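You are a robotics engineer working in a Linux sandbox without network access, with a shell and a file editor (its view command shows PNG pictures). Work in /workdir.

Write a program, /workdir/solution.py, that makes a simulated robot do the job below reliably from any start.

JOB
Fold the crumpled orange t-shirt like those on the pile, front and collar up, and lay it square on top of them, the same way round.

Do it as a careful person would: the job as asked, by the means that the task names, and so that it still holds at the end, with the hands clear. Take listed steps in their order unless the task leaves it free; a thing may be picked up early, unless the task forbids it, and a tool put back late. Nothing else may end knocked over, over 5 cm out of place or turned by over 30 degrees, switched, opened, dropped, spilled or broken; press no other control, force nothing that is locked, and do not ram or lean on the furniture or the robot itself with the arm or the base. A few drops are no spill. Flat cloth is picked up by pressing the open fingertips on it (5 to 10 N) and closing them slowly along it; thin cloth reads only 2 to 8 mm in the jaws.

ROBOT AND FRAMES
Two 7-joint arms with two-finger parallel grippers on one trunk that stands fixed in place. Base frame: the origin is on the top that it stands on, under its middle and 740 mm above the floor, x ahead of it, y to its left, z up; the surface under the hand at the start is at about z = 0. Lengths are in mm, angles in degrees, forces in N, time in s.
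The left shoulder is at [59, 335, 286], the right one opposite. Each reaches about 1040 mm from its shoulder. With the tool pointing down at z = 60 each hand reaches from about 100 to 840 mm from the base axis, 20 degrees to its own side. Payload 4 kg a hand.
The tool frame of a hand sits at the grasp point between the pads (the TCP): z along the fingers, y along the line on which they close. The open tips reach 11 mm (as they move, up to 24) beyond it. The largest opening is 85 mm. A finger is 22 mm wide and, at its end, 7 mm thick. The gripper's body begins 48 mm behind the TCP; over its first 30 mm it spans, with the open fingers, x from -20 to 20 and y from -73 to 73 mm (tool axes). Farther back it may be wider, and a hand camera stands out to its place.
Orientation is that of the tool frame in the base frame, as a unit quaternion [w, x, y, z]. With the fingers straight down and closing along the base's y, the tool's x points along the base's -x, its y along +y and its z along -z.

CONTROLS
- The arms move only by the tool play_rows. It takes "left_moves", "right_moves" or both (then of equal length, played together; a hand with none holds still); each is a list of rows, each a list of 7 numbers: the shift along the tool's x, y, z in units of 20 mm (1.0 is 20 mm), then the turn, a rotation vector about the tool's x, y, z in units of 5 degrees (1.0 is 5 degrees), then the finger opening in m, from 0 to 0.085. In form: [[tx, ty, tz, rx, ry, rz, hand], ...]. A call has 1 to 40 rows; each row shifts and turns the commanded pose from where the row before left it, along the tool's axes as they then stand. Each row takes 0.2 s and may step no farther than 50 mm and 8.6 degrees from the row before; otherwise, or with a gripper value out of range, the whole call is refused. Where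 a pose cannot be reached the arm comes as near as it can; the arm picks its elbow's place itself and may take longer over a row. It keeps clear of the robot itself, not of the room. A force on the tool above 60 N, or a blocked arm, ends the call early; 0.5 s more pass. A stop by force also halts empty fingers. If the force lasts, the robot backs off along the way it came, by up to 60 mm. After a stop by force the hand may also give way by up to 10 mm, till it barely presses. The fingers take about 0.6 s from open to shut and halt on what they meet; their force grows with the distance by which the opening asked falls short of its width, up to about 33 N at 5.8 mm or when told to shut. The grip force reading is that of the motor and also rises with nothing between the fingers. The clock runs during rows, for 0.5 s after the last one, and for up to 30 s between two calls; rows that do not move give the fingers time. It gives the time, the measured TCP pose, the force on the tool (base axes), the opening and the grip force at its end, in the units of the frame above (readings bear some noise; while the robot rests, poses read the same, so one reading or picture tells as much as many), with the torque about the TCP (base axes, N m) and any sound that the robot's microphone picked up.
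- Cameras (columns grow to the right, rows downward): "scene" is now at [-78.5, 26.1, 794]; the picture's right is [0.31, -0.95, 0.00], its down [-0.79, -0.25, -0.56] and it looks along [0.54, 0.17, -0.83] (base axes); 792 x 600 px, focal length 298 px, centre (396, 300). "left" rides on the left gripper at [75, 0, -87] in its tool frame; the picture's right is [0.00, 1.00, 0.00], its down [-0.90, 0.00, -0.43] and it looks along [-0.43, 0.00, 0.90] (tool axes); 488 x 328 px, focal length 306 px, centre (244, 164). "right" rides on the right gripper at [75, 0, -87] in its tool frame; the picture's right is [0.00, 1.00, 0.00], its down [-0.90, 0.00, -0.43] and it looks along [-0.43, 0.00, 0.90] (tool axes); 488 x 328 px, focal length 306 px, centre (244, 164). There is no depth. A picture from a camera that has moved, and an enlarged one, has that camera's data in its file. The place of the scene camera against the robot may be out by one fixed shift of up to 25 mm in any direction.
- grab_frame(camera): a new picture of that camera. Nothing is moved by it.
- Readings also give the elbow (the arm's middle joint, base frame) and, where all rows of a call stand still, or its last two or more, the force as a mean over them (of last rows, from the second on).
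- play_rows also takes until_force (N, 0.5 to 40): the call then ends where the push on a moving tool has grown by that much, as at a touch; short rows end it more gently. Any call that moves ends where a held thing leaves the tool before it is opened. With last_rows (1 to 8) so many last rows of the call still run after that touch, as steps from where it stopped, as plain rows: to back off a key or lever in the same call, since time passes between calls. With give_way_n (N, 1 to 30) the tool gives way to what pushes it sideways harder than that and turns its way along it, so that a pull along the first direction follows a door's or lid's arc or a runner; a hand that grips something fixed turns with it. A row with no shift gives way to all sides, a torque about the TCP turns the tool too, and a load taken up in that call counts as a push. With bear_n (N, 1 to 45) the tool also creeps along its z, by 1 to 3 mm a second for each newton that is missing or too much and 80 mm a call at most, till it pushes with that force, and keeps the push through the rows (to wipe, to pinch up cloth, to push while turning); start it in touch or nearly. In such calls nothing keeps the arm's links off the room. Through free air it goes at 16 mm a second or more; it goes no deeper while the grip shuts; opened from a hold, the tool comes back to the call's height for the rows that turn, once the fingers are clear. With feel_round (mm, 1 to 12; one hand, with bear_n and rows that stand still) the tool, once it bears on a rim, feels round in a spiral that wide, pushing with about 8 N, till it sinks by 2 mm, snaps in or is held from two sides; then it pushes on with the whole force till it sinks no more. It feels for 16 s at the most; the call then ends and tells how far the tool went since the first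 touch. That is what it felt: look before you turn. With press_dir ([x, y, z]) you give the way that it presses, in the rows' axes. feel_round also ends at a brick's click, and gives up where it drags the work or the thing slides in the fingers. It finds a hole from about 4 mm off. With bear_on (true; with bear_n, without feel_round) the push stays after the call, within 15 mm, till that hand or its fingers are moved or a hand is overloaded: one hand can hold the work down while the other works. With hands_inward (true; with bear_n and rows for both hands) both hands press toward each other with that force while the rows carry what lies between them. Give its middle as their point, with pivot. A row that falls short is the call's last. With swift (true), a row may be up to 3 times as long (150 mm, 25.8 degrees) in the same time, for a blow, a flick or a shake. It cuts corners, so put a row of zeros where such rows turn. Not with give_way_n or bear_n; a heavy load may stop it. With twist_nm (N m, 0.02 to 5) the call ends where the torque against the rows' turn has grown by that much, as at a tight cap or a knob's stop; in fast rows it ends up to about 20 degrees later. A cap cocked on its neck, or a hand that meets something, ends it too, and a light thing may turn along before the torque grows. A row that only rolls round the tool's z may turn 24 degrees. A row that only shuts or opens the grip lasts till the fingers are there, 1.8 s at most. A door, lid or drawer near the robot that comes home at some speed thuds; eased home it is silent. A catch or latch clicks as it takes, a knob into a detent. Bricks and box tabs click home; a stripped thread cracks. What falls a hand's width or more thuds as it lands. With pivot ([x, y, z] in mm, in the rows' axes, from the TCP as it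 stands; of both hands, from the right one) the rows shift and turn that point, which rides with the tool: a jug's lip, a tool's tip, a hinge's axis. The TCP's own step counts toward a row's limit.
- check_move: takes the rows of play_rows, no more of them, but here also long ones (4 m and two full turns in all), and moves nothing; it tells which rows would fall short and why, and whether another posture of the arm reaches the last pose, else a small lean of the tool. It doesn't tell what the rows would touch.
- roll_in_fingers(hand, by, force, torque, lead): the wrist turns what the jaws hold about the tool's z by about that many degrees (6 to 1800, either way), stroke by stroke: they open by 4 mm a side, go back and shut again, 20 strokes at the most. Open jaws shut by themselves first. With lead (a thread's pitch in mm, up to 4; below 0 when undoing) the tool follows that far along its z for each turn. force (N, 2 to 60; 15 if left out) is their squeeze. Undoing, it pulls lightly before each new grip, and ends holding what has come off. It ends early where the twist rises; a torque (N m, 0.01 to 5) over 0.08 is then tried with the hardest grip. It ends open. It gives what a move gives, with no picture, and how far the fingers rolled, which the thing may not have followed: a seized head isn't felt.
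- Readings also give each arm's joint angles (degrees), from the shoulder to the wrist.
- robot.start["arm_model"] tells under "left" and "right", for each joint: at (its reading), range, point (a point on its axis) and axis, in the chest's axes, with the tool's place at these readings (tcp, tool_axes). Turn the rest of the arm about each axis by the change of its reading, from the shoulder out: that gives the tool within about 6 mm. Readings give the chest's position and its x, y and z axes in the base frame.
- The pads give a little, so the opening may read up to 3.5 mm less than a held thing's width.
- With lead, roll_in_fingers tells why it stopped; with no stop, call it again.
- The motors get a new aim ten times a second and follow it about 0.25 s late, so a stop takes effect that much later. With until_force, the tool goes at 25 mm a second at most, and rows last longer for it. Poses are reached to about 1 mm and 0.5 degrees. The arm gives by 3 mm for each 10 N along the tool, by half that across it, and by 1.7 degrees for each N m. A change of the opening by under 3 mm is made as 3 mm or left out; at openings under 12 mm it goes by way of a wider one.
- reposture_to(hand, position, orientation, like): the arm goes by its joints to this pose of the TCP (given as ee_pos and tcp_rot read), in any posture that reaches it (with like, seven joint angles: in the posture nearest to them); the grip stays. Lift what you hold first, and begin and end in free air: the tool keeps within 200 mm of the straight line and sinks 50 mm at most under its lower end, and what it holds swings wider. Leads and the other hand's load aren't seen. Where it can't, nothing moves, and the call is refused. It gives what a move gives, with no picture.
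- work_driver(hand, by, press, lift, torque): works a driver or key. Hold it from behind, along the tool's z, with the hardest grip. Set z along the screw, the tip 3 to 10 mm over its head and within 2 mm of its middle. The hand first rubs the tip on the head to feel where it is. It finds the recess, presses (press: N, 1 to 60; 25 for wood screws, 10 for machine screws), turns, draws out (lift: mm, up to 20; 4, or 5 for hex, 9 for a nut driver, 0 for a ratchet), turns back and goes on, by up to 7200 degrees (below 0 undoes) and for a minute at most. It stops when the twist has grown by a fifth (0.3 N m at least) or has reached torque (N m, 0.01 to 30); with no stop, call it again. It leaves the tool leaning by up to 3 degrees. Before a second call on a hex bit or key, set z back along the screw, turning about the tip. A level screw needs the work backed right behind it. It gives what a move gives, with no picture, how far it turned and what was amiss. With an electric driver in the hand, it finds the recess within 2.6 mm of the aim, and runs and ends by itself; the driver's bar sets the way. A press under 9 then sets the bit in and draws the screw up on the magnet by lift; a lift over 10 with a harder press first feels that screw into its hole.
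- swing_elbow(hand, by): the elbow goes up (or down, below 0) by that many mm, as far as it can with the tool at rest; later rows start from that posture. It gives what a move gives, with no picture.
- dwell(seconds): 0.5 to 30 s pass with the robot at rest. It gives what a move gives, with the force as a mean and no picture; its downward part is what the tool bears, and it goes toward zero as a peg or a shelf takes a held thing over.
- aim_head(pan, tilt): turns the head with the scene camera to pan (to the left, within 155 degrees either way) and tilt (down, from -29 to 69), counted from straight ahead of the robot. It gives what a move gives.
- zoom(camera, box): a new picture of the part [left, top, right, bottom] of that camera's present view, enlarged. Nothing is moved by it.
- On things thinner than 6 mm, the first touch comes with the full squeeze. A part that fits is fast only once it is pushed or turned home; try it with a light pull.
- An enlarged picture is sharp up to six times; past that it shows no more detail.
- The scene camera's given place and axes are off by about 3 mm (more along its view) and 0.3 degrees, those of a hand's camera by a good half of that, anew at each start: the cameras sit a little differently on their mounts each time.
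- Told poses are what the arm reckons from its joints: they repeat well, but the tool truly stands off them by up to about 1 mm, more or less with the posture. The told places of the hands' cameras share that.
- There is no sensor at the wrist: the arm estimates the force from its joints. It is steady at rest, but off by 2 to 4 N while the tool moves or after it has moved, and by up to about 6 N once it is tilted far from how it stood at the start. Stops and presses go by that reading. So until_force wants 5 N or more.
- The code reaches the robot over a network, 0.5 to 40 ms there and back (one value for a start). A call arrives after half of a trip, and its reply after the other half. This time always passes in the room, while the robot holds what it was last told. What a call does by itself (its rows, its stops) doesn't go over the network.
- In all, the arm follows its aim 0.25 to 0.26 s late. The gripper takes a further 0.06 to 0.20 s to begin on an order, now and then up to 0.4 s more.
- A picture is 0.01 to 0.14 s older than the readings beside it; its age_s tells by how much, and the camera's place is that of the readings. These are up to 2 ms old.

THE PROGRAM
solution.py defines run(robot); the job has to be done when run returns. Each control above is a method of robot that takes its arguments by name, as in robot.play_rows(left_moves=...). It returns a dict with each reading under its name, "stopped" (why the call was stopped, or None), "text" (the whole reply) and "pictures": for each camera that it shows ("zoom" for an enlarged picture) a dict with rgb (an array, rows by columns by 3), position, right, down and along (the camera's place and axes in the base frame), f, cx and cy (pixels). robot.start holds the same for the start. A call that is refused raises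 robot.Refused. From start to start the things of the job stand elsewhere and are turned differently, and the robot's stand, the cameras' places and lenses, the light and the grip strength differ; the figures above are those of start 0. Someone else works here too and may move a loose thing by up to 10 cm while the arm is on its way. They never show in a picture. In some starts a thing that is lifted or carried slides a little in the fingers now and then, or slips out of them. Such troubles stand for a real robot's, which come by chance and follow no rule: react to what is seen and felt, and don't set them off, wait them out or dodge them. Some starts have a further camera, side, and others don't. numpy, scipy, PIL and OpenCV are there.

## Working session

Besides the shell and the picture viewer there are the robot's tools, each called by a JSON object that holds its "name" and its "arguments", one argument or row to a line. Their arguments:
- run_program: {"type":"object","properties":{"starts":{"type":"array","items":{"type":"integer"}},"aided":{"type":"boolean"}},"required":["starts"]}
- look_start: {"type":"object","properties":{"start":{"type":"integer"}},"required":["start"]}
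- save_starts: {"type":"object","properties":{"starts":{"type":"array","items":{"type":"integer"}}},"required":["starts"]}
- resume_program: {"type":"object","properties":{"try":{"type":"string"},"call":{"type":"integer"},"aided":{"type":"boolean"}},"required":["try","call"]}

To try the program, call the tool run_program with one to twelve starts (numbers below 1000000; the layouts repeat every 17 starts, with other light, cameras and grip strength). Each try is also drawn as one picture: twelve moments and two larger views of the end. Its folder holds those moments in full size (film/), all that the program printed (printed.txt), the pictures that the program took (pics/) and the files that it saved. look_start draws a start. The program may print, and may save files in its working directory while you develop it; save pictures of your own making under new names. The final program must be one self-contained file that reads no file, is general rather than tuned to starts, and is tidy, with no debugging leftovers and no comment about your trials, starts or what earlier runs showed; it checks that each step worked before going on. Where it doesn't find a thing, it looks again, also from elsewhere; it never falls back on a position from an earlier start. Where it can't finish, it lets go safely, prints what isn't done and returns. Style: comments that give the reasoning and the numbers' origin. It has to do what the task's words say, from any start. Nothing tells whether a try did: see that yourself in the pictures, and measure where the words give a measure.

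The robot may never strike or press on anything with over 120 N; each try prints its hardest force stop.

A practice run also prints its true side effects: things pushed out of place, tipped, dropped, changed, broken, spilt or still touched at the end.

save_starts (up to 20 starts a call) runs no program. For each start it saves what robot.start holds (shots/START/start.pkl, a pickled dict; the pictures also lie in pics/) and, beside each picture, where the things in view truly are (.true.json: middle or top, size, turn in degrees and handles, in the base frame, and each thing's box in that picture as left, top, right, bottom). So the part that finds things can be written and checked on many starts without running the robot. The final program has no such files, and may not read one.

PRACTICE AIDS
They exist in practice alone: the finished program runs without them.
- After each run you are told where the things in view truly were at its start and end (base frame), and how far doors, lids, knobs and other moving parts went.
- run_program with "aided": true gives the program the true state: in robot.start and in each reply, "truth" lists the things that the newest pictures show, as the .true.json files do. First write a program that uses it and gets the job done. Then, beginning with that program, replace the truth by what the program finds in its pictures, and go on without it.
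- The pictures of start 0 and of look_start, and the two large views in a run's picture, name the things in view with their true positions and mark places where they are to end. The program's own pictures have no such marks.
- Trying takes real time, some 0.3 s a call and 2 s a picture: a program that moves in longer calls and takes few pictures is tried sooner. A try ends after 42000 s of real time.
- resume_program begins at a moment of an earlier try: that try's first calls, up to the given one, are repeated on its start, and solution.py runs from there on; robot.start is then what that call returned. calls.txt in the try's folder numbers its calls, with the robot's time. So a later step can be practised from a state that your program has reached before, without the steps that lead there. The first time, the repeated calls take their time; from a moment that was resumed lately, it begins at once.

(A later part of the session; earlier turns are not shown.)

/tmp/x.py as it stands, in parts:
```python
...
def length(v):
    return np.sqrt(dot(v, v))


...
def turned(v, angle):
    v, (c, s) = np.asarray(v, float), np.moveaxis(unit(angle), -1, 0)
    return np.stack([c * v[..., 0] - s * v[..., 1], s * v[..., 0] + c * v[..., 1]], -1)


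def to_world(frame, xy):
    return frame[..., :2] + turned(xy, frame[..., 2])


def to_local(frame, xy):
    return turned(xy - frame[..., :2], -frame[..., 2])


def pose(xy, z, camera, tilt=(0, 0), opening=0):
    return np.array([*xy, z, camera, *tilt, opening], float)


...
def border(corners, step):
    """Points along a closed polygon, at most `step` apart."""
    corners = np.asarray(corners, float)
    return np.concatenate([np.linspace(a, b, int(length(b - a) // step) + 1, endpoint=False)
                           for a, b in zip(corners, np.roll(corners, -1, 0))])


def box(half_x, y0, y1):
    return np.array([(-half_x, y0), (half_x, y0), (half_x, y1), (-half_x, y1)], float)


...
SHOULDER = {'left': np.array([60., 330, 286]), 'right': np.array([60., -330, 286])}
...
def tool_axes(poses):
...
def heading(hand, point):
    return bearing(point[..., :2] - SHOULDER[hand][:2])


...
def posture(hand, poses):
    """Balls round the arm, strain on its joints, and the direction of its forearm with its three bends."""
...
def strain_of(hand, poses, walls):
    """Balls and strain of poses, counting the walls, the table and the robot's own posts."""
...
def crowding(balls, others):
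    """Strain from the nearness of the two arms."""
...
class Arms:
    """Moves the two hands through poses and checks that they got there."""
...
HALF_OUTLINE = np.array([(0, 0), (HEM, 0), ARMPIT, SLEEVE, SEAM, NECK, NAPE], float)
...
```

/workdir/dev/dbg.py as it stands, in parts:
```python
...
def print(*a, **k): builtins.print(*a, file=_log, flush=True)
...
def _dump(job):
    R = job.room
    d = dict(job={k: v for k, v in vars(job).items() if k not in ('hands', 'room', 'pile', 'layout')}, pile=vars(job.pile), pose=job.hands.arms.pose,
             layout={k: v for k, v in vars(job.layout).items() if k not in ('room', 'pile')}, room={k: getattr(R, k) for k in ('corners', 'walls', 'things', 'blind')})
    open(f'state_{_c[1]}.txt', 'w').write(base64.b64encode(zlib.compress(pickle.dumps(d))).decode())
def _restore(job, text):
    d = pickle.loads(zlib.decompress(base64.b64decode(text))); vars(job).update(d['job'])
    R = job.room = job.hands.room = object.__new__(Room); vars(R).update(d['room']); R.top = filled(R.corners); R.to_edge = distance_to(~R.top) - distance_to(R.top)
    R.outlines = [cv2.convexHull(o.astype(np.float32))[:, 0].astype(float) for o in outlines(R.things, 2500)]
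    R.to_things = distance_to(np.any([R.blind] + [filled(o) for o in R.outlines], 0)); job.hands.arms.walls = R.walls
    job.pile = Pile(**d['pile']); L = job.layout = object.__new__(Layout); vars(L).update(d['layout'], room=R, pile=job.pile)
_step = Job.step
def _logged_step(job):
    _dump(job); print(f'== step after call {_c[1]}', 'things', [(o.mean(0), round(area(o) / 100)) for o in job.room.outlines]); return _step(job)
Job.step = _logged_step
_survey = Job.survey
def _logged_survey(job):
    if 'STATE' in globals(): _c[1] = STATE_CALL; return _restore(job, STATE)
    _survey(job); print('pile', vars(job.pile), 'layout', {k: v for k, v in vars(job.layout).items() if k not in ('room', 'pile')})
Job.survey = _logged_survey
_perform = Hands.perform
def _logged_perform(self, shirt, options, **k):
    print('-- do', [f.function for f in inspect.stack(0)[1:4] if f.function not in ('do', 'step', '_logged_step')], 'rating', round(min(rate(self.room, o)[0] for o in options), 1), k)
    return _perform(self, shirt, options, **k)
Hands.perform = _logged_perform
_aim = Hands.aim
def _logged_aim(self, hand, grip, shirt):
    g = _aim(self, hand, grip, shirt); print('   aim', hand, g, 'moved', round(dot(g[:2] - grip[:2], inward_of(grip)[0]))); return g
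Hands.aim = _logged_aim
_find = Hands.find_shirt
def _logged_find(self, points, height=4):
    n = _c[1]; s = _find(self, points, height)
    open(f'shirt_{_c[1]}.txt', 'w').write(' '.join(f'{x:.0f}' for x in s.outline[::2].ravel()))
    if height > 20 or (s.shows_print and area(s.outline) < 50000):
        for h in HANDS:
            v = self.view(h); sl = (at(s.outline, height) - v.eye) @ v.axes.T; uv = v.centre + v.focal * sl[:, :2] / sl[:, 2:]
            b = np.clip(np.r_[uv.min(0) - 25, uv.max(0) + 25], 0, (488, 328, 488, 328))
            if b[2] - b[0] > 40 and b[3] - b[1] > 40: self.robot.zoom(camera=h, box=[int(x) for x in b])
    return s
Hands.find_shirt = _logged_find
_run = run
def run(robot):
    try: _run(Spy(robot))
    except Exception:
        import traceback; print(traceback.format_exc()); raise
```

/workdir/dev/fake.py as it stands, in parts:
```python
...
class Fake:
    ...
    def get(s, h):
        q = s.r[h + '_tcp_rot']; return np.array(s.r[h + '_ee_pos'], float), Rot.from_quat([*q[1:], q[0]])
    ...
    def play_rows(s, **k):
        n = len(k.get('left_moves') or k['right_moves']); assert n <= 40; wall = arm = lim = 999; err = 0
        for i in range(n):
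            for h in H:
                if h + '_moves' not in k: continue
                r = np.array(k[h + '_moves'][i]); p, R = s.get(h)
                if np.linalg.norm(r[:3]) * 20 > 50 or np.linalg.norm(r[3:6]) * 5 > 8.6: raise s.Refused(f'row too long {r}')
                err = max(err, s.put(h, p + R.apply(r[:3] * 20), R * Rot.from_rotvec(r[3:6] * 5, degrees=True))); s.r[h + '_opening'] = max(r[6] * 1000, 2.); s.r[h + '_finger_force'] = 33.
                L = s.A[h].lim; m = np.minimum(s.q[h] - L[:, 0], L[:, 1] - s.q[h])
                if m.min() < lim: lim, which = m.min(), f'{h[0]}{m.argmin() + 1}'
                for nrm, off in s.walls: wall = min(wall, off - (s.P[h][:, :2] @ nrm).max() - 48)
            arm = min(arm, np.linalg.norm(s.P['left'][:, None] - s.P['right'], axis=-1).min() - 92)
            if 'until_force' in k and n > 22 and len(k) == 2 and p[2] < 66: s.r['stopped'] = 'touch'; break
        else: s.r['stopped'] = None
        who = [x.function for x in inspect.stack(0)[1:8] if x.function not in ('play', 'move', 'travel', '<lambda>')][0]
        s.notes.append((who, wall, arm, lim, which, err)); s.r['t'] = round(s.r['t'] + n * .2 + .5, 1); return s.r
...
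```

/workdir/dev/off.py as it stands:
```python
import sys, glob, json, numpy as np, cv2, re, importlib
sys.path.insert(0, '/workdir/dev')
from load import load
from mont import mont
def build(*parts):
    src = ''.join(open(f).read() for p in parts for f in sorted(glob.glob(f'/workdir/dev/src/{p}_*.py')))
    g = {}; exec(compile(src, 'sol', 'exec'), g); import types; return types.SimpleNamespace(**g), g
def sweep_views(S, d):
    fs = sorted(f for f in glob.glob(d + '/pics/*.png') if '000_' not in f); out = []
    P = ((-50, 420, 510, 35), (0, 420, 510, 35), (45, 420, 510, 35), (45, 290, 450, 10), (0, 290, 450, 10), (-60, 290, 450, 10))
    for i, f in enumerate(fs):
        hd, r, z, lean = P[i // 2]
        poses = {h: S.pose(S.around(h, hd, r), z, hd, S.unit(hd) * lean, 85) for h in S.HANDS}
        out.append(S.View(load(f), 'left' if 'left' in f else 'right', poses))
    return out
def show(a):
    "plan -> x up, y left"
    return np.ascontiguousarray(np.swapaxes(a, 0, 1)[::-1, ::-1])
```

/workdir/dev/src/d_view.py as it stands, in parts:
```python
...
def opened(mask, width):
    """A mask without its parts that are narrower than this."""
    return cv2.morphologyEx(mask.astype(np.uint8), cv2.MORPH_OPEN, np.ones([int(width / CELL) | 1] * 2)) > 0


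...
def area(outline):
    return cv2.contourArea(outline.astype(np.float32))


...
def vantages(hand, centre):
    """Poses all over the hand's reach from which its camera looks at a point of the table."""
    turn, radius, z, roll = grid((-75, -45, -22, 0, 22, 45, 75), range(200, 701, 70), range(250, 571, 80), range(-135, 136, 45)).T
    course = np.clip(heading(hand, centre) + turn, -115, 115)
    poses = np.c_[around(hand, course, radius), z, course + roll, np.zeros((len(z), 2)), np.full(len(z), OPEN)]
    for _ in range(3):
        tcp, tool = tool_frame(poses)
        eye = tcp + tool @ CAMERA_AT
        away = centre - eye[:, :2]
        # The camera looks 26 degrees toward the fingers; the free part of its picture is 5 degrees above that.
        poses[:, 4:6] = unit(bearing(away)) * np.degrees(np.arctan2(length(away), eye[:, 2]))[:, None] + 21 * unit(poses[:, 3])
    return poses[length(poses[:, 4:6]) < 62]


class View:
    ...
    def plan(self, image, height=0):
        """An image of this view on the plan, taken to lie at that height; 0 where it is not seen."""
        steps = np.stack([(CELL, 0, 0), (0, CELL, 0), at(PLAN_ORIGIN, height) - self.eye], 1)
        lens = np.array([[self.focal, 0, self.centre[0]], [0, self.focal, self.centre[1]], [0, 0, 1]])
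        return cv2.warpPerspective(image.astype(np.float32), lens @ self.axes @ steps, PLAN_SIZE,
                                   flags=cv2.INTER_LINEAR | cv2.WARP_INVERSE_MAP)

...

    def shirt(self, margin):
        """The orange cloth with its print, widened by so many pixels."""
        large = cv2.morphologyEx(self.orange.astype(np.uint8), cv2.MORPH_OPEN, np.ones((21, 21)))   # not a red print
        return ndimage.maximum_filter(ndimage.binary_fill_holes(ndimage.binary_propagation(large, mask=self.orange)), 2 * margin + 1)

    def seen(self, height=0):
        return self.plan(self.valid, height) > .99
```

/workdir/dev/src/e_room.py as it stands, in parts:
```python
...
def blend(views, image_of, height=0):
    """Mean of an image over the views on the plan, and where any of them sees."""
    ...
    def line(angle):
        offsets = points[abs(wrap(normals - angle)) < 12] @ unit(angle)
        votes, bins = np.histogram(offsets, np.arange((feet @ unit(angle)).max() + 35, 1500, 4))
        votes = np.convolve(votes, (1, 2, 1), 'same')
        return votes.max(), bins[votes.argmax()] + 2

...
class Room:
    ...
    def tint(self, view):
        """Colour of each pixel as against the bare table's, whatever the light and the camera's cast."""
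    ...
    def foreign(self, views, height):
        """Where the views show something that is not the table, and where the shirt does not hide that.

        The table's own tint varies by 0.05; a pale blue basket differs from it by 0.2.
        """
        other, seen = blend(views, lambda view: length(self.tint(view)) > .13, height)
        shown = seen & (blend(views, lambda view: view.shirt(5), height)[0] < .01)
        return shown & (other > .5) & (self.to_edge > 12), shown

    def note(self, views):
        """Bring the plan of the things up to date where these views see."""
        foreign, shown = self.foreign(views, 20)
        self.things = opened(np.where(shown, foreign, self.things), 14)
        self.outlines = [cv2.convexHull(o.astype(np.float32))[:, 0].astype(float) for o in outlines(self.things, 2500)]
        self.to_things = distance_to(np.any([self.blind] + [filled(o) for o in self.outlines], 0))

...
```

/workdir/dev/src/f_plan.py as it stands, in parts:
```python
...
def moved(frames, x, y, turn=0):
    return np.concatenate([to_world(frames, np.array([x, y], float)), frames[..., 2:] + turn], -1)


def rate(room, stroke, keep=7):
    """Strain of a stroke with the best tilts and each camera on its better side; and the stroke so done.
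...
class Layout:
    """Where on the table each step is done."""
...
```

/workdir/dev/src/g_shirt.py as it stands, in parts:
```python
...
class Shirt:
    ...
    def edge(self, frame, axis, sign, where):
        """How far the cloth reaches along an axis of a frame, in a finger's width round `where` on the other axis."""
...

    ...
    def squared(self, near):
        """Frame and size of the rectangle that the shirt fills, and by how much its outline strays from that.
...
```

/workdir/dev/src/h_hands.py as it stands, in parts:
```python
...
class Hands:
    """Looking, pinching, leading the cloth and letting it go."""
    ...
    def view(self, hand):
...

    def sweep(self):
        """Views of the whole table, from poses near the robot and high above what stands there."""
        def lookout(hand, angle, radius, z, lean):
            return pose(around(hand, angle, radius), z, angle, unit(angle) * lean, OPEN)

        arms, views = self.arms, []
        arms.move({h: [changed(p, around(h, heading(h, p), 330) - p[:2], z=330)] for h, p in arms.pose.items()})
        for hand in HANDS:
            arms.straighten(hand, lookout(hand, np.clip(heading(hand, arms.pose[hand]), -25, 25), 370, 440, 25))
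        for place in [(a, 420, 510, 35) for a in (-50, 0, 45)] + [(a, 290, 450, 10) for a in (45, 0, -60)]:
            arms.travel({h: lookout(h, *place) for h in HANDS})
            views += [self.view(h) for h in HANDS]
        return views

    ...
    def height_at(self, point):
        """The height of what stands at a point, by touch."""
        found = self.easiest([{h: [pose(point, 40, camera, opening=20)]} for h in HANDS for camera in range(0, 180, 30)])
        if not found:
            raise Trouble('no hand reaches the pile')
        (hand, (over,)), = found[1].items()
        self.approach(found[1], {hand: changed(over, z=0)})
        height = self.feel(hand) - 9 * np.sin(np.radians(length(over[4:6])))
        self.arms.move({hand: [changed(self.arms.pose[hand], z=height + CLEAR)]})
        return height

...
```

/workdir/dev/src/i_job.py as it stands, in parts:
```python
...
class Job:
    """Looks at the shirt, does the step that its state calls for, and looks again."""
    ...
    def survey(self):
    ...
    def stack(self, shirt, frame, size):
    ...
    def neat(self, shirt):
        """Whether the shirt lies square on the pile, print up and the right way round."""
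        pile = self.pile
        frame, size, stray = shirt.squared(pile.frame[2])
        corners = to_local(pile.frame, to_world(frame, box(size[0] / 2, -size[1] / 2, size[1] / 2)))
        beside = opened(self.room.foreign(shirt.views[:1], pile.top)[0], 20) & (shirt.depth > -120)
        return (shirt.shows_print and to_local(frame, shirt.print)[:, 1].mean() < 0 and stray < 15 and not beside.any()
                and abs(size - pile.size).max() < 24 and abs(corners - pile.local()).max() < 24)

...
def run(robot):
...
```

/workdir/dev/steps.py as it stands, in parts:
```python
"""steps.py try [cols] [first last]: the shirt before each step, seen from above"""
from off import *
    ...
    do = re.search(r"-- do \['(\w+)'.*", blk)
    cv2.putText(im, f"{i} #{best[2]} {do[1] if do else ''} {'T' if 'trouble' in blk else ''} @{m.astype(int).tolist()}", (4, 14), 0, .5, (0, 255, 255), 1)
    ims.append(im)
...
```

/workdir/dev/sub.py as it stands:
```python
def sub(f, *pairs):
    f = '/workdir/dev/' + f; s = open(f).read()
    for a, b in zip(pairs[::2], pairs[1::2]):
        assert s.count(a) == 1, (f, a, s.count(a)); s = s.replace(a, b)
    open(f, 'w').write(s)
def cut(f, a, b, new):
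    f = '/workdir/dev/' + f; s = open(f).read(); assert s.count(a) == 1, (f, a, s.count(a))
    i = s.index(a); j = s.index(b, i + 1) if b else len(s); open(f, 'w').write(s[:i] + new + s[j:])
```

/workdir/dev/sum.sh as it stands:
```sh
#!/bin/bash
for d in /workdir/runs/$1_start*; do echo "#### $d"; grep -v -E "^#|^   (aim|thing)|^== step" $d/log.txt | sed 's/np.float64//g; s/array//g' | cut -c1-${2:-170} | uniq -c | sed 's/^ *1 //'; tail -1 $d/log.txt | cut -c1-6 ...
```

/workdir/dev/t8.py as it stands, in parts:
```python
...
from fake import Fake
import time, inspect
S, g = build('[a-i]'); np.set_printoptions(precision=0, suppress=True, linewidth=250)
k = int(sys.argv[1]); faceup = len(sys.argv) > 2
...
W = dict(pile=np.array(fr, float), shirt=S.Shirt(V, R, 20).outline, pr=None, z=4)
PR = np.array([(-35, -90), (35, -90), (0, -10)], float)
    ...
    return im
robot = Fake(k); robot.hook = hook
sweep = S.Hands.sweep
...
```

```bash
cd /workdir/dev; python3 - <<'E'
from sub import *
cut('src/d_view.py', "    def shirt(self, margin):", "    def seen(self", '''    def shirt(self):
        """The orange cloth with its print and the blur round its edge."""
        return ndimage.maximum_filter(ndimage.binary_fill_holes(self.orange), 19)

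''')
cut('src/e_room.py', "        other, seen = blend(views, lambda view: length", "\n    def note(self", '''        other = blend(views, lambda view: (length(self.tint(view)) > .13) & ~view.shirt(), height)[0]
        shown = blend(views, lambda view: ~view.shirt(), height)[0]
        return opened((other > shown / 2) & (shown > .3) & (self.to_edge > 12), 14), shown > .3
''')
sub('src/i_job.py', "opened(self.room.foreign(shirt.views[:1], pile.top)[0], 20) & (shirt.depth > -120)", "self.room.foreign(shirt.views[:1], pile.top)[0] & (shirt.depth > -60)")
cut('dbg.py', "_step = Job.step", "_aim = Hands.aim", '''_step = Job.step
CAP = 520
class Capped(Exception): pass
def _logged_step(job):
    if job.hands.arms.reading['t'] - _T0[0] > CAP: raise Capped
    if not job.layout: job.survey()
    _dump(job); print(f'== step after call {_c[1]}', 'things', [(o.mean(0), round(area(o) / 100)) for o in job.room.outlines], job.done[-3:]); return _step(job)
Job.step = _logged_step
_survey = Job.survey; _T0 = [0]
def _logged_survey(job):
    if 'STATE' in globals(): _c[1] = STATE_CALL; _T0[0] = job.hands.arms.reading['t']; return _restore(job, STATE)
    _survey(job); print('pile', vars(job.pile))
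Job.survey = _logged_survey
_layout = Layout.__init__
def _logged_layout(L, *a):
    _layout(L, *a); print('layout', {k: v for k, v in vars(L).items() if k not in ('room', 'pile')})
Layout.__init__ = _logged_layout
_do = Job.do
def _logged_do(self, name, shirt, options, shape, **k):
    print(f"-- do ['{name}'] t={self.hands.arms.reading['t']} rating", round(min(rate(self.room, o)[0] for o, _ in options), 1))
    return _do(self, name, shirt, options, shape, **k)
Job.do = _logged_do
def _tell(cls, name):
    f = getattr(cls, name)
    def g(self, *a, **k):
        r = f(self, *a, **k); print('  ', name, vars(r) if isinstance(r, Pile) else np.round(r, 1) if isinstance(r, float) else [np.round(x) for x in r] if isinstance(r, tuple) else r, *(['print'] if getattr(self, 'shows_print', 0) else [])); return r
    setattr(cls, name, g)
for _n in ('hem', 'fit', 'squared'): _tell(Shirt, _n)
_tell(Layout, 'handy'); _tell(Job, 'neat'); _tell(Job, 'find_pile'); _tell(Hands, 'height_at'); _tell(Job, 'restore_pile')
''')
sub('dbg.py', "    except Exception:\n", "    except Capped: print('capped')\n    except Exception:\n", "if height > 20 or (s.shows_print and area(s.outline) < 50000):", "if height > 20 or (s.shows_print and area(s.outline) < 50000 and s.squared.__wrapped__(s, 0)[2] < 25):", "    setattr(cls, name, g)", "    g.__wrapped__ = f; setattr(cls, name, g)")
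sub('steps.py', "'T' if 'trouble' in blk", "'T' if 'Trying' in blk")
cut('t8.py', "robot = Fake(k)", None, '''robot = Fake(k, R.walls); robot.hook = hook
sweep = S.Hands.sweep
def sw(self): sweep(self); return V
S.Hands.sweep = sw
FULL = np.r_[S.HALF_OUTLINE, S.HALF_OUTLINE[-2:0:-1] * (-1, 1)]
do = S.Job.do; rate = g['rate']; plan = S.Arms.plan; worst = []
def pl(self, *a, **kw):
    r = plan(self, *a, **kw); worst.append(round(float(r[1]), 1)); return r
S.Arms.plan = pl
def notes():
    N = robot.notes; out = ''
    if N:
        for i, n in ((1, 'wall'), (2, 'arm'), (3, 'lim')): m = min(N, key=lambda x: x[i]); out += f' {n} {m[i]:.0f}({m[0]}{m[4] if i == 3 else ""})'
        out += f' err {max(n[5] for n in N):.0f} repost {robot.repost}'
    N.clear(); robot.repost = 0; return out
def pf(job, name, shirt, options, shape, **kw):
    global faceup
    L = job.layout; t = robot.r['t']; c = time.process_time(); print('   look', worst, notes()); worst.clear()
    rs = [rate(job.room, o)[0] for o, _ in options]
    ok = do(job, name, shirt, options, shape, **kw)
    print(name, ok, 'rating', round(min(rs), 1), 'plans', worst, 't', t, '->', robot.r['t'], 'cpu', round(time.process_time() - c, 1), notes()); worst.clear()
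    if not ok: return ok
    W['pr'] = None
    if name in ('heap', 'tip'):
        n = 290 if name == 'heap' else 470
        W['shirt'] = S.to_world(job.frame, np.array([(0, -20), (70, 120), (80, n - 70), (-50, n), (-80, n - 150), (-50, 80)]))
    elif name == 'spread':
        W['shirt'] = S.to_world(L.spread, np.array([(-205, -15), (0, 50), (205, -15), (110, 220), (135, 250), (110, 330), (10, 290), (-170, 130)] if kw['span'] == 380 else [(-235, -10), (235, -10), (230, 60), (160, 70), (160, 325), (-160, 320), (-160, 70), (-230, 60)]))
    elif name in ('hem', 'across'):
        W['shirt'] = S.to_world(L.flat, FULL)
        if name == 'across': faceup = False
        if faceup: W['pr'] = S.to_world(L.flat, PR + (0, 330))
    elif name == 'side':
        loc = S.to_local(job.frame, S.border(W['shirt'], 5)); s = 1 if loc[:, 0].max() > 120 else -1; loc[:, 0] = s * np.minimum(s * loc[:, 0], 92); W['shirt'] = S.to_world(job.frame, loc)
    elif name == 'tow': W['shirt'] = W['shirt'] + (options[0][0]['left'][1] - options[0][0]['left'][0])[:2]
    elif name == 'half': W['shirt'] = S.to_world(job.frame, S.box(92, 0, 215)); W['pr'] = S.to_world(S.moved(job.frame, 0, 108, 180), PR); W['z'] = 8
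    elif name == 'stack':
        W['shirt'] = S.to_world(W['pile'], S.box(94, -112, 112)); W['pr'] = S.to_world(W['pile'], PR); W['z'] = 50
    return ok
S.Job.do = pf
push = S.Hands.push
def pu(self, pile, shift):
    push(self, pile, shift); print('push', shift, worst, robot.r['t'], notes()); worst.clear(); d = S.turned(shift, W['pile'][2]); W['pile'][:2] += d
    if W['z'] > 30: W['shirt'] = W['shirt'] + d; W['pr'] = W['pr'] + d
S.Hands.push = pu
lay = S.Layout.__init__
def ly(L, *a): lay(L, *a); print(vars(L.pile), {k: v for k, v in vars(L).items() if k not in ('room', 'pile')})
S.Layout.__init__ = ly
g['STEPS'] = 14
S.run(robot); print('end', robot.r['t'], time.process_time(), W['pile'], notes())
''')
sub('fake.py', "if 'until_force' in k and n > 22 and len(k) == 2 and p[2] < 66", "if 'until_force' in k and n > 12 and len(k) == 2 and p[2] < 66")
E
nproc; (for a in "0 u" "2 u" "9 u" "14"; do python3 t8.py $a > /tmp/t8_${a% *}.txt 2>&1 & done; wait); for k in 0 2 9 14; do echo "## $k"; sed 's/np.float64//g; s/array//g' /tmp/t8_$k.txt | cut -c1-260; done
```

```text
2
## 0
Traceback (most recent call last):
  File "/workdir/dev/t8.py", line 71, in <module>
    S.run(robot); print('end', robot.r['t'], time.process_time(), W['pile'], notes())
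    ~~~~~^^^^^^^
  File "sol", line 1617, in run
  File "sol", line 1572, in step
  File "sol", line 1409, in survey
  File "sol", line 1246, in height_at
  File "sol", line 1224, in easiest
  File "sol", line 832, in rate
ValueError: setting an  element with a sequence. The requested  has an inhomogeneous shape after 1 dimensions. The detected shape was (8,) + inhomogeneous part.
## 2
Traceback (most recent call last):
  File "/workdir/dev/t8.py", line 71, in <module>
    S.run(robot); print('end', robot.r['t'], time.process_time(), W['pile'], notes())
    ~~~~~^^^^^^^
  File "sol", line 1617, in run
  File "sol", line 1572, in step
  File "sol", line 1409, in survey
  File "sol", line 1246, in height_at
  File "sol", line 1224, in easiest
  File "sol", line 832, in rate
ValueError: setting an  element with a sequence. The requested  has an inhomogeneous shape after 1 dimensions. The detected shape was (8,) + inhomogeneous part.
## 9
Traceback (most recent call last):
  File "/workdir/dev/t8.py", line 71, in <module>
    S.run(robot); print('end', robot.r['t'], time.process_time(), W['pile'], notes())
    ~~~~~^^^^^^^
  File "sol", line 1617, in run
  File "sol", line 1572, in step
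  File "sol", line 1409, in survey
  File "sol", line 1246, in height_at
  File "sol", line 1224, in easiest
  File "sol", line 832, in rate
ValueError: setting an  element with a sequence. The requested  has an inhomogeneous shape after 1 dimensions. The detected shape was (8,) + inhomogeneous part.
## 14
Traceback (most recent call last):
  File "/workdir/dev/t8.py", line 71, in <module>
    S.run(robot); print('end', robot.r['t'], time.process_time(), W['pile'], notes())
    ~~~~~^^^^^^^
  File "sol", line 1617, in run
  File "sol", line 1572, in step
  File "sol", line 1409, in survey
  File "sol", line 1246, in height_at
  File "sol", line 1224, in easiest
  File "sol", line 832, in rate
ValueError: setting an  element with a sequence. The requested  has an inhomogeneous shape after 1 dimensions. The detected shape was (8,) + inhomogeneous part.
```

```bash
cd /workdir/dev; python3 - <<'E'
from sub import *
sub('src/h_hands.py', "{h: [pose(point, 40, camera, opening=20)]} for h", "{h: pose(point, 40, camera, opening=20)[None]} for h")
E
cat > t8all.sh <<'E'
(for a in "0 u" "2 u" "9 u" "14"; do python3 t8.py $a > /tmp/t8_${a% *}.txt 2>&1 & done; wait); for k in 0 2 9 14; do echo "## $k"; sed 's/np.float64//g; s/array//g' /tmp/t8_$k.txt | cut -c1-260; done
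E
time bash t8all.sh
```

```text
## 0
{'frame': ([656., 484.,  46.]), 'size': ([195., 231.]), 'top': (35.0)} {'shift': ([0., 0.]), 'side': 1, 'flat': ([259.,  40., 330.]), 'drags': {'left': ([336., 565., 194.]), 'right': ([154.,  54., 300.])}, 'spread': ([231., 369., 234.]), 'spread_side': -1, 'pl
   look [0.2, 3.8, 4.5, 4.5, 4.5, 4.5, 4.5, 4.5, 4.5, 4.5, 4.5, 4.5, 4.5, 4.5, 4.5, 4.5, 4.5, 4.5, 4.5, 4.5, 4.7, 6.7, 4.7, 4.7, 6.7, 4.7, 4.7, 6.7, 4.7, 4.5, 9.1, 4.5, 4.5, 9.7, 4.5, 4.5, 9.7, 4.5, 4.5, 10.3, 4.5, 4.5, 10.3, 4.5, 4.5, 10.3, 4.5, 0.5, 0.0, 0.0
heap True rating 0.4 plans [0.0, 0.1, 0.2] t 65.4 -> 83.6 cpu 0.3  wall 178(approach) arm 176(approach) lim 15(carryl6) err 0 repost 0
   look [0.0]  wall 154(look_at) arm 255(look_at) lim 33(look_atl6) err 0 repost 1
tip True rating 0.4 plans [0.0, 0.6, 0.2] t 89.5 -> 107.7 cpu 0.2  wall 159(approach) arm 281(approach) lim 13(carryl6) err 0 repost 1
   look [0.0]  wall 172(look_at) arm 231(look_at) lim 31(look_atl6) err 0 repost 0
spread True rating 0.3 plans [0.0, 0.0, 0.0] t 110.6 -> 126.2 cpu 0.5  wall 172(approach) arm 97(release) lim 18(carryr6) err 0 repost 0
   look [0.1]  wall 148(look_at) arm 94(look_at) lim 16(look_atr6) err 0 repost 1
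spread True rating 0.2 plans [0.0, 0.1, 0.0] t 131.7 -> 153.0 cpu 0.5  wall 145(release) arm 102(release) lim 14(carryr6) err 0 repost 1
   look [0.2]  wall 152(look_at) arm 93(look_at) lim 16(look_atr6) err 0 repost 1
hem True rating 2.0 plans [0.0, 0.6, 0.9] t 158.7 -> 175.3 cpu 0.4  wall 175(carry) arm 77(lead) lim 9(leadl4) err 0 repost 0
   look [0.0]  wall 206(look_at) arm 78(look_at) lim 16(look_atl6) err 0 repost 3
across True rating 0.5 plans [0.0, 0.0, 0.4] t 188.2 -> 209.0 cpu 0.4  wall 174(release) arm 140(release) lim 9(releasel4) err 0 repost 1
   look [0.2]  wall 171(look_at) arm 142(look_at) lim 16(look_atl4) err 0 repost 0
side True rating 0.0 plans [0.0, 0.0] t 211.9 -> 221.6 cpu 0.3  wall 178(approach) arm 222(approach) lim 25(approachr6) err 0 repost 0
   look [0.0]  wall 171(look_at) arm 184(look_at) lim 24(look_atl6) err 0 repost 1
side True rating 1.0 plans [0.0, 0.4] t 226.9 -> 238.4 cpu 0.3  wall 171(approach) arm 128(approach) lim 9(leadl4) err 0 repost 0
   look [0.0]  wall 188(look_at) arm 153(look_at) lim 18(look_atl6) err 0 repost 1
tow True rating 1.7 plans [3.9, 0.6] t 243.7 -> 265.5 cpu 0.4  wall 171(approach) arm 33(release) lim 15(pinchl4) err 0 repost 2
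   look [0.5]  wall 203(look_at) arm 41(look_at) lim 19(look_atl6) err 0 repost 1
Trying again: no free way for the hands
   look [80.9, 80.9, 80.9, 80.9, 80.9, 80.9, 80.9, 80.9, 80.9, 0.0, 0.1]  wall 207(look_at) arm 92(look_at) lim 16(look_atr6) err 0 repost 0
Trying again: no free way for the hands
   look [79.7, 79.7, 79.7, 79.7, 79.7, 79.7, 79.7, 79.7, 79.7, 0.1, 0.1]  wall 207(let_go) arm 91(look_at) lim 16(look_atr6) err 0 repost 0
Trying again: no free way for the hands
   look [80.1, 80.1, 80.1, 80.1, 80.1, 80.1, 80.1, 80.1, 80.1, 0.1, 0.1]  wall 207(let_go) arm 91(look_at) lim 16(look_atr6) err 0 repost 0
heap True rating 0.4 plans [0.2, 0.6, 0.2] t 278.7 -> 298.1 cpu 0.3  wall 180(release) arm 128(approach) lim 13(carryl6) err 0 repost 0
   look [0.2]  wall 171(look_at) arm 138(look_at) lim 15(look_atl6) err 0 repost 1
tip True rating 0.4 plans [0.1, 0.6, 0.2] t 304.4 -> 319.4 cpu 0.2  wall 173(release) arm 164(approach) lim 13(carryl6) err 0 repost 0
Not done: the shirt does not lie folded and square on the pile.
end 319.4 20.563208782 [655. 484.  46.] 
## 2
{'frame': ([ 131., -553.,  -89.]), 'size': ([196., 232.]), 'top': (33.903175909353656)} {'shift': ([  0., 120.]), 'side': -1, 'flat': ([490.,  26., 140.]), 'drags': {'left': ([119., -86., 284.]), 'right': ([ 476., -464.,    6.])}, 'spread': ([ 210., -310.,  31
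   look [0.3, 3.8, 4.5, 4.5, 4.5, 4.5, 4.5, 4.5, 4.5, 4.5, 4.5, 4.5, 4.5, 4.5, 4.5, 4.5, 4.5, 4.5, 4.5, 4.5, 4.7, 6.7, 4.7, 4.7, 6.7, 4.7, 4.7, 6.7, 4.7, 4.5, 9.1, 4.5, 4.5, 9.7, 4.5, 4.5, 9.7, 4.5, 4.5, 10.3, 4.5, 4.5, 10.3, 4.5, 4.5, 10.3, 4.5, 0.1, 0.0, 0.1
heap True rating 0.4 plans [0.7, 1.2, 0.0] t 50.2 -> 69.6 cpu 0.3  wall 133(release) arm 132(approach) lim 12(carryr6) err 0 repost 0
   look [0.1]  wall 135(look_at) arm 263(look_at) lim 27(look_atl6) err 0 repost 0
tip True rating 0.1 plans [0.6, 0.1, 0.0] t 72.7 -> 90.9 cpu 0.2  wall 114(approach) arm 267(carry) lim 13(carryr6) err 0 repost 1
   look [0.4]  wall 115(look_at) arm 308(look_at) lim 26(look_atl6) err 0 repost 0
spread True rating 1.1 plans [0.0, 0.4, 0.1] t 94.0 -> 115.2 cpu 0.5  wall 60(carry) arm 80(release) lim 18(releaser4) err 0 repost 1
   look [0.1]  wall 154(look_at) arm 78(look_at) lim 18(look_atl6) err 0 repost 1
spread True rating 5.0 plans [2.9, 0.8, 1.4] t 120.9 -> 141.2 cpu 0.5  wall 40(stretch) arm 71(carry) lim 16(carryl6) err 0 repost 1
   look [0.0]  wall 154(look_at) arm 98(look_at) lim 18(look_atl6) err 0 repost 0
hem True rating 2.3 plans [0.0, 2.6, 1.1] t 143.9 -> 166.1 cpu 0.5  wall 18(release) arm 49(carry) lim 13(carryr6) err 0 repost 1
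   look [0.9]  wall 40(look_at) arm 164(look_at) lim 22(look_atl6) err 0 repost 0
across True rating 3.6 plans [2.2, 0.3, 4.3] t 168.8 -> 187.6 cpu 0.4  wall 20(release) arm 21(approach) lim 16(carryl6) err 0 repost 1
   look [-32.9]  wall 42(look_at) arm 26(look_at) lim 19(look_atr6) err 0 repost 0
side True rating 1.1 plans [2.1, 0.3] t 190.9 -> 204.4 cpu 0.3  wall 122(approach) arm 47(approach) lim 24(approachr6) err 0 repost 1
   look [0.2]  wall 116(look_at) arm 49(look_at) lim 28(look_atr6) err 0 repost 1
side True rating 1.0 plans [4.3, 0.4] t 209.9 -> 220.4 cpu 0.3  wall 22(pinch) arm 154(approach) lim 9(releaser4) err 0 repost 0
   look [0.0, 0.0]  wall 90(look_at) arm 125(look_at) lim 15(look_atr6) err 0 repost 1
half True rating 2.2 plans [5.3, 5.3, 5.3, 5.3, 5.3, 5.3, 5.3, 5.3, 5.3, 0.4] t 227.2 -> 242.1 cpu 0.5  wall 67(release) arm 7(approach) lim 6(pinchr4) err 0 repost 1
Trying again: no free way for the hands
push [  0. 120.] [2.2, 34.8, 25.9, 7.9, 228.0, 222.8, 54.1, 7.7, 36.7, 3.2, 0.3, 64.1, 40.8, 30.4, 59.8, 46.9, 46.0, 76.9, 48.2, 33.7, 0.0, 0.1, 0.8, 0.1] 284.7  wall 68(look_at) arm 43(look_at) lim 5(look_atr6) err 0 repost 4
   look [0.1]  wall 216(look_at) arm 113(look_at) lim 13(look_atr6) err 0 repost 0
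stack True rating 2.4 plans [7.4, 7.4, 7.4, 7.4, 7.4, 7.4, 8.0, 7.4, 88.0, 0.4, 0.3, 0.2] t 287.0 -> 311.5 cpu 0.7  wall 16(approach) arm 42(carry) lim 14(approachr6) err 0 repost 2
push [   0. -119.] [0.1, 0.0, 0.0] 330.0  wall 71(look_at) arm 74(look_at) lim 21(look_atr6) err 0 repost 2
end 332.3 24.841717007 [ 130. -555.  -89.]  wall 214(look_at) arm 194(look_at) lim 17(look_atr6) err 0 repost 0
## 9
Trying again: no free way for the hands
Trying again: no free way for the hands
Trying again: no free way for the hands
Trying again: no free way for the hands
Trying again: no free way for the hands
Trying again: no free way for the hands
Trying again: no free way for the hands
Trying again: no free way for the hands
Trying again: no free way for the hands
Not done: the shirt does not lie folded and square on the pile.
end 416.6 40.237279618 [  79. -505.  -89.]  wall 68(sweep) arm 289(sweep) lim 5(feelr4) err 0 repost 63
## 14
{'frame': ([619., 448.,  46.]), 'size': ([194., 230.]), 'top': (35.0)} {'shift': ([0., 0.]), 'side': 1, 'flat': ([140.,  19., 310.]), 'drags': {'left': ([105., -86., 306.]), 'right': ([154., -16., 306.])}, 'spread': ([210., 320., 234.]), 'spread_side': -1, 'pl
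   look [0.1, 3.8, 4.5, 4.5, 4.5, 4.5, 4.5, 4.5, 4.5, 4.5, 4.5, 4.5, 4.5, 4.5, 4.5, 4.5, 4.5, 4.5, 4.5, 4.5, 4.7, 6.7, 4.7, 4.7, 6.7, 4.7, 4.7, 6.7, 4.7, 4.5, 9.1, 4.5, 4.5, 9.7, 4.5, 4.5, 9.7, 4.5, 4.5, 10.3, 4.5, 4.5, 10.3, 4.5, 4.5, 10.3, 4.5, 0.4, 0.0, 0.0
heap True rating 0.4 plans [0.0, 0.2, 0.1] t 68.4 -> 86.6 cpu 0.3  wall 190(approach) arm 117(release) lim 14(carryl6) err 0 repost 0
   look [0.0]  wall 202(look_at) arm 111(look_at) lim 14(look_atr6) err 0 repost 1
tip True rating 0.4 plans [0.0, 1.6, 0.1] t 91.5 -> 106.1 cpu 0.2  wall 190(carry) arm 127(release) lim 11(carryl6) err 0 repost 0
   look [0.3]  wall 194(look_at) arm 101(look_at) lim 14(look_atr6) err 0 repost 0
spread True rating 0.3 plans [1.1, 3.1, 0.1] t 108.4 -> 127.4 cpu 0.5  wall 156(carry) arm 48(approach) lim 12(carryl6) err 0 repost 0
   look [0.0]  wall 177(look_at) arm 91(look_at) lim 22(look_atl4) err 0 repost 1
spread True rating 0.3 plans [0.0, 0.0, 0.0] t 132.9 -> 153.0 cpu 0.5  wall 159(approach) arm 140(release) lim 18(carryr6) err 0 repost 1
   look [0.0]  wall 103(look_at) arm 142(look_at) lim 23(look_atl6) err 0 repost 1
hem True rating 3.2 plans [0.0, 0.6, 1.2] t 158.5 -> 178.7 cpu 0.4  wall 130(approach) arm 61(lead) lim 7(leadl4) err 0 repost 1
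   look [-0.4]  wall 197(look_at) arm 85(look_at) lim 13(look_atl4) err 0 repost 0
side True rating 0.3 plans [0.0, 0.1] t 182.4 -> 197.5 cpu 0.3  wall 217(approach) arm 174(approach) lim 16(approachl6) err 0 repost 1
   look [0.1]  wall 191(look_at) arm 207(look_at) lim 21(look_atl6) err 0 repost 0
side True rating 1.7 plans [0.7, 0.4] t 200.0 -> 214.3 cpu 0.3  wall 188(pinch) arm 40(approach) lim 10(leadl4) err 0 repost 1
   look [0.0]  wall 205(look_at) arm 143(look_at) lim 14(look_atl6) err 0 repost 0
Trying again: no free way for the hands
   look [62.1, 62.1, 62.1, 62.1, 62.1, 62.1, 62.1, 62.1, 62.1, 0.0, 0.2]  wall 210(let_go) arm 129(look_at) lim 13(look_atl6) err 0 repost 0
Trying again: no free way for the hands
   look [58.9, 58.9, 58.9, 58.9, 58.9, 58.9, 58.9, 58.9, 58.9, 0.2, 0.2]  wall 214(let_go) arm 129(look_at) lim 13(look_atl6) err 0 repost 0
Trying again: no free way for the hands
   look [59.9, 59.9, 59.9, 59.9, 59.9, 59.9, 59.9, 59.9, 59.9, 0.2, 0.2]  wall 214(let_go) arm 129(look_at) lim 13(let_gol6) err 0 repost 0
heap True rating 0.4 plans [0.0, 0.2, 0.1] t 223.1 -> 241.7 cpu 0.3  wall 196(carry) arm 127(release) lim 13(carryl6) err 0 repost 0
   look [0.3]  wall 206(look_at) arm 132(look_at) lim 17(look_atr6) err 0 repost 0
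tip True rating 0.4 plans [0.2, 1.6, 0.1] t 244.6 -> 264.0 cpu 0.3  wall 187(carry) arm 142(release) lim 11(carryl6) err 0 repost 1
   look [0.3]  wall 194(look_at) arm 147(look_at) lim 20(look_atr6) err 0 repost 1
spread True rating 0.3 plans [1.1, 3.1, 0.1] t 269.3 -> 292.9 cpu 0.6  wall 156(carry) arm 42(pinch) lim 12(carryl6) err 0 repost 1
   look [0.0]  wall 177(look_at) arm 91(look_at) lim 22(look_atl4) err 0 repost 2
spread True rating 0.3 plans [0.0, 0.0, 0.0] t 301.4 -> 321.5 cpu 0.5  wall 159(approach) arm 140(release) lim 18(carryr6) err 0 repost 1
Not done: the shirt does not lie folded and square on the pile.
end 321.5 19.385404952 [619. 448.  46.] 
real	0m56.188s
user	1m42.588s
sys	0m2.739s
```

```bash
cd /workdir/dev; cat > why.py <<'E'
import numpy as np
def why(S, tracks, walls):
    out = []
    B = {h: S.strain_of(h, np.atleast_2d(t), walls) for h, t in tracks.items()}
    for h, t in tracks.items():
        t = np.atleast_2d(t); i = B[h][1].argmax(); p = t[i]
        balls, s0, (fore, bends) = S.posture(h, p); x, y, z = S.tool_axes(p); line = balls[4] - S.SHOULDER[h]
        roll = np.degrees(np.arctan2(fore @ y, fore @ x))
        wall = min([(off - balls[:, :2] @ n - S.BALLS - S.STRAY).min() for n, off in walls] + [999])
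        out.append(f"{h} row {i}/{len(t)} {p} strain {B[h][1][i]:.1f} (joints {s0:.1f}) reach {S.length(line):.0f} radius {S.length(line[:2]):.0f} bends {bends} roll {roll:.0f} up {z[2]-fore[2]:.2f} wall {wall:.0f}")
    if len(tracks) == 2:
        c = S.crowding(B['left'][0], B['right'][0]); out.append(f'crowd {c.max():.1f} at {c.argmax()}')
    return '\n      '.join(out)
E
python3 - <<'E'
from sub import *
sub('t8.py', "worst.append(round(float(r[1]), 1)); return r", """worst.append(round(float(r[1]), 1))
    if r[1] > float(os.environ.get('WHY', 999)) and (len(worst) < 2 or abs(worst[-2] - worst[-1]) > 1): print('   WHY', inspect.stack()[2].function, worst[-1], why(S, {h: r[0].get(h, self.pose[h]) for h in S.HANDS}, self.walls))
    return r""", "import time, inspect", "import time, inspect, os\nfrom why import why")
E
WHY=4 python3 t8.py 14 | grep -A2 WHY | cut -c1-220 | head -40;  WHY=15 python3 t8.py 9 | grep -A2 WHY | cut -c1-220 | head -20
```

```text
   WHY sweep 6.7 left row 4/7 [246. 516. 529.  45.   6.   6.  85.] strain 7.7 (joints 7.7) reach 602 radius 217 bends [ -8.  71. 109.] roll 0 up -1.45 wall 999
      right row 4/7 [ 246. -144.  529.   45.    6.    6.   85.] strain 7.7 (joints 7.7) reach 602 radius 217 bends [ -8.  71. 109.] roll 0 up -1.45 wall 999
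      crowd 0.0 at 0
   WHY sweep 4.7 left row 5/6 [265. 535. 450.  45.   7.   7.  85.] strain 5.7 (joints 5.7) reach 534 radius 234 bends [-10.  88.  92.] roll -0 up -1.19 wall 999
      right row 5/6 [ 265. -125.  450.   45.    7.    7.   85.] strain 5.7 (joints 5.7) reach 534 radius 234 bends [-10.  88.  92.] roll -0 up -1.19 wall 999
      crowd 0.0 at 0
   WHY sweep 6.7 left row 4/12 [249. 519. 511.  45.   4.   4.  85.] strain 6.2 (joints 6.2) reach 594 radius 236 bends [ -7.  73. 108.] roll -0 up -1.40 wall 999
      right row 9/12 [ 246. -144.  530.   45.    6.    6.   85.] strain 7.6 (joints 7.6) reach 602 radius 217 bends [ -8.  71. 109.] roll 0 up -1.45 wall 999
      crowd 0.0 at 0
   WHY sweep 4.7 left row 9/10 [265. 535. 450.  45.   7.   7.  85.] strain 5.7 (joints 5.7) reach 534 radius 234 bends [-10.  88.  92.] roll -0 up -1.19 wall 999
      right row 9/10 [ 265. -125.  450.   45.    7.    7.   85.] strain 5.7 (joints 5.7) reach 534 radius 234 bends [-10.  88.  92.] roll -0 up -1.19 wall 999
      crowd 0.0 at 0
   WHY sweep 6.7 left row 9/12 [246. 516. 530.  45.   6.   6.  85.] strain 7.6 (joints 7.6) reach 602 radius 217 bends [ -8.  71. 109.] roll 0 up -1.45 wall 999
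      right row 4/12 [ 249. -141.  511.   45.    4.    4.   85.] strain 6.2 (joints 6.2) reach 594 radius 236 bends [ -7.  73. 108.] roll -0 up -1.40 wall 999
      crowd 0.0 at 0
   WHY sweep 4.7 left row 9/10 [265. 535. 450.  45.   7.   7.  85.] strain 5.7 (joints 5.7) reach 534 radius 234 bends [-10.  88.  92.] roll -0 up -1.19 wall 999
      right row 9/10 [ 265. -125.  450.   45.    7.    7.   85.] strain 5.7 (joints 5.7) reach 534 radius 234 bends [-10.  88.  92.] roll -0 up -1.19 wall 999
      crowd 0.0 at 0
   WHY sweep 9.1 left row 2/7 [261. 427. 507.  26.   8.  -4.  85.] strain 10.4 (joints 10.4) reach 573 radius 195 bends [-13.  79. 110.] roll -8 up -1.39 wall 999
      right row 2/7 [ 261. -233.  507.   26.    8.   -4.   85.] strain 10.4 (joints 10.4) reach 573 radius 195 bends [-13.  79. 110.] roll -8 up -1.39 wall 999
      crowd 0.0 at 0
   WHY sweep 4.5 left row 7/8 [350. 330. 450.   0.  10.   0.  85.] strain 5.7 (joints 5.7) reach 534 radius 234 bends [-10.  88.  92.] roll 0 up -1.19 wall 999
      right row 7/8 [ 350. -330.  450.    0.   10.    0.   85.] strain 5.7 (joints 5.7) reach 534 radius 234 bends [-10.  88.  92.] roll 0 up -1.19 wall 999
      crowd 0.0 at 0
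   WHY sweep 9.7 left row 2/14 [259. 427. 508.  26.   8.  -4.  85.] strain 10.6 (joints 10.6) reach 573 radius 194 bends [-13.  79. 110.] roll -9 up -1.40 wall 999
      right row 9/14 [ 263. -238.  507.   24.    8.   -4.   85.] strain 10.4 (joints 10.4) reach 572 radius 194 bends [-13.  79. 109.] roll -9 up -1.39 wall 999
      crowd 0.0 at 0
   WHY sweep 4.5 left row 13/14 [350. 330. 450.   0.  10.   0.  85.] strain 5.7 (joints 5.7) reach 534 radius 234 bends [-10.  88.  92.] roll 0 up -1.19 wall 999
      right row 13/14 [ 350. -330.  450.    0.   10.    0.   85.] strain 5.7 (joints 5.7) reach 534 radius 234 bends [-10.  88.  92.] roll 0 up -1.19 wall 999
      crowd 0.0 at 0
   WHY sweep 9.7 left row 9/14 [263. 422. 507.  24.   8.  -4.  85.] strain 10.4 (joints 10.4) reach 572 radius 194 bends [-13.  79. 109.] roll -9 up -1.39 wall 999
      right row 2/14 [ 259. -233.  508.   26.    8.   -4.   85.] strain 10.6 (joints 10.6) reach 573 radius 194 bends [-13.  79. 110.] roll -9 up -1.40 wall 999
      crowd 0.0 at 0
   WHY sweep 4.5 left row 13/14 [350. 330. 450.   0.  10.   0.  85.] strain 5.7 (joints 5.7) reach 534 radius 234 bends [-10.  88.  92.] roll 0 up -1.19 wall 999
      right row 13/14 [ 350. -330.  450.    0.   10.    0.   85.] strain 5.7 (joints 5.7) reach 534 radius 234 bends [-10.  88.  92.] roll 0 up -1.19 wall 999
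      crowd 0.0 at 0
   WHY sweep 10.3 left row 4/9 [244. 209. 510. -33.   7.   2.  85.] strain 11.1 (joints 11.1) reach 576 radius 194 bends [-13.  78. 110.] roll 7 up -1.41 wall 999
      right row 4/9 [ 244. -451.  510.  -33.    7.    2.   85.] strain 11.1 (joints 11.1) reach 576 radius 194 bends [-13.  78. 110.] roll 7 up -1.41 wall 999
      crowd 0.0 at 0
   WHY sweep 4.5 left row 8/9 [205.  79. 450. -60.   5.  -9.  85.] strain 5.7 (joints 5.7) reach 534 radius 234 bends [-10.  88.  92.] roll -0 up -1.19 wall 999
   WHY look_at 45.0 left row 12/18 [ -54. -277.  376. -101.   13.  -34.   85.] strain 123.4 (joints 0.0) reach 583 radius 468 bends [22. 76. 58.] roll 23 up -0.67 wall 513
      right row 15/18 [ -10. -579.  305.  -28.   26.    9.   77.] strain 0.0 (joints 0.0) reach 476 radius 365 bends [ 10. 101.  92.] roll 101 up -0.54 wall 177
      crowd 0.0 at 10
   WHY look_at 64.4 left row 10/18 [ -13. -161.  412.  -98.   11.  -22.   85.] strain 111.4 (joints 0.0) reach 575 radius 395 bends [11. 78. 74.] roll 14 up -0.93 wall 501
      right row 5/18 [  40. -500.  289.  -55.   15.   27.   52.] strain 0.2 (joints 0.2) reach 440 radius 333 bends [  7. 108.  96.] roll 54 up -0.44 wall 159
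      crowd 0.0 at 0
   WHY look_at 96.2 left row 14/23 [  26. -336.  352.  -93.   24.  -44.   85.] strain 205.1 (joints 0.0) reach 546 radius 474 bends [25. 85. 44.] roll 47 up -0.29 wall 511
      right row 16/23 [   6. -608.  266.  -41.   41.   25.   64.] strain 0.1 (joints 0.1) reach 522 radius 483 bends [ 31.  91. 103.] roll 85 up -0.14 wall 71
      crowd 3.9 at 16
   WHY look_at 59.2 left row 21/29 [ -10. -257.  364.  -97.    7.  -45.   85.] strain 173.1 (joints 0.0) reach 483 radius 376 bends [11. 99. 32.] roll 34 up -0.35 wall 500
      right row 0/29 [  71. -521.  146.  -84.    3.   17.   26.] strain 0.0 (joints 0.0) reach 340 radius 290 bends [ 11. 127.  59.] roll 9 up -0.21 wall 187
      crowd 0.0 at 0
   WHY look_at 77.8 left row 19/28 [   1. -146.  412.  -97.    8.  -18.   85.] strain 123.5 (joints 0.0) reach 581 radius 393 bends [11. 76. 78.] roll 10 up -0.99 wall 499
      right row 5/28 [  37. -502.  296.  -52.   16.   26.   55.] strain 0.2 (joints 0.2) reach 446 radius 335 bends [  6. 107.  97.] roll 58 up -0.46 wall 160
      crowd 0.0 at 0
   WHY look_at 96.9 left row 24/33 [  29. -334.  351.  -93.   21.  -44.   85.] strain 187.5 (joints 0.0) reach 541 radius 465 bends [24. 86. 41.] roll 45 up -0.31 wall 509
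      right row 23/33 [ -27. -586.  330.  -19.   15.   30.   85.] strain 1.8 (joints 1.8) reach 544 radius 446 bends [ 20.  86. 108.] roll 93 up -0.57 wall 64
      crowd 8.9 at 26
   WHY look_at 39.3 left row 10/28 [ -18. -261.  366.  -97.    9.  -43.   85.] strain 124.1 (joints 0.0) reach 500 radius 392 bends [13. 96. 37.] roll 34 up -0.40 wall 502
      right row 0/28 [  77. -513.  128.  -90.    0.   14.   20.] strain 0.0 (joints 0.0) reach 312 radius 264 bends [ 10. 132.  52.] roll -3 up -0.18 wall 213
```

```bash
cd /workdir/dev; python3 - <<'E'
from sub import *
sub('src/d_view.py', "    course = np.clip(heading(hand, centre) + turn, -115, 115)\n", "    course = np.clip(heading(hand, centre) + turn, *{'left': (-70, 115), 'right': (-115, 70)}[hand])    # in front of the posts\n")
sub('src/h_hands.py', "[(a, 290, 450, 10) for a in (45, 0, -60)]", "[(a, 290, 450, 4) for a in (45, 0, -60)]")
E
WHY=5 python3 t8.py 14 | grep -A2 WHY | cut -c1-220 | grep -A2 -v -E "^  +(right|crowd)|sweep|^--" | head -20;  WHY=5 python3 t8.py 9 | cut -c1-220 | head -70
```

```text
   WHY approach 57.9 left row 0/17 [461. 268. 391.  41.  -5.  -3.  82.] strain 0.0 (joints 0.0) reach 608 radius 434 bends [17. 69. 99.] roll 48 up -1.06 wall 192
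      right row 16/17 [501. 224.  98. -50. -14.   7.  39.] strain 57.9 (joints 57.9) reach 743 radius 731 bends [ 80.   0. 105.] roll -98 up -1.14 wall 509
      crowd 0.1 at 11
--
   WHY approach 57.4 left row 0/17 [454. 231. 390.  36.  -6.  -2.  82.] strain 0.0 (joints 0.0) reach 610 radius 438 bends [ 17.  69. 100.] roll 48 up -1.06 wall 195
      right row 16/17 [501. 224.  98. -50. -14.   7.  39.] strain 57.4 (joints 57.4) reach 743 radius 731 bends [ 80.   0. 105.] roll -98 up -1.14 wall 509
      crowd 0.2 at 10
--
   WHY approach 53.7 left row 0/17 [454. 232. 390.  36.  -6.  -2.  82.] strain 0.0 (joints 0.0) reach 610 radius 438 bends [ 17.  69. 100.] roll 48 up -1.06 wall 195
      right row 16/17 [500. 223.  98. -50. -14.   7.  39.] strain 53.7 (joints 53.7) reach 742 radius 730 bends [ 80.   0. 105.] roll -98 up -1.14 wall 510
      crowd 0.1 at 10
Trying again: the pile was not found
Trying again: the pile was not found
Trying again: the pile was not found
Trying again: the pile was not found
Trying again: the pile was not found
Trying again: the pile was not found
Trying again: the pile was not found
Trying again: the pile was not found
Trying again: the pile was not found
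Not done: the shirt does not lie folded and square on the pile.
end 456.7 39.817319597 [  79. -505.  -89.]  wall 84(let_go) arm 219(look_at) lim 5(feelr4) err 0 repost 54
```

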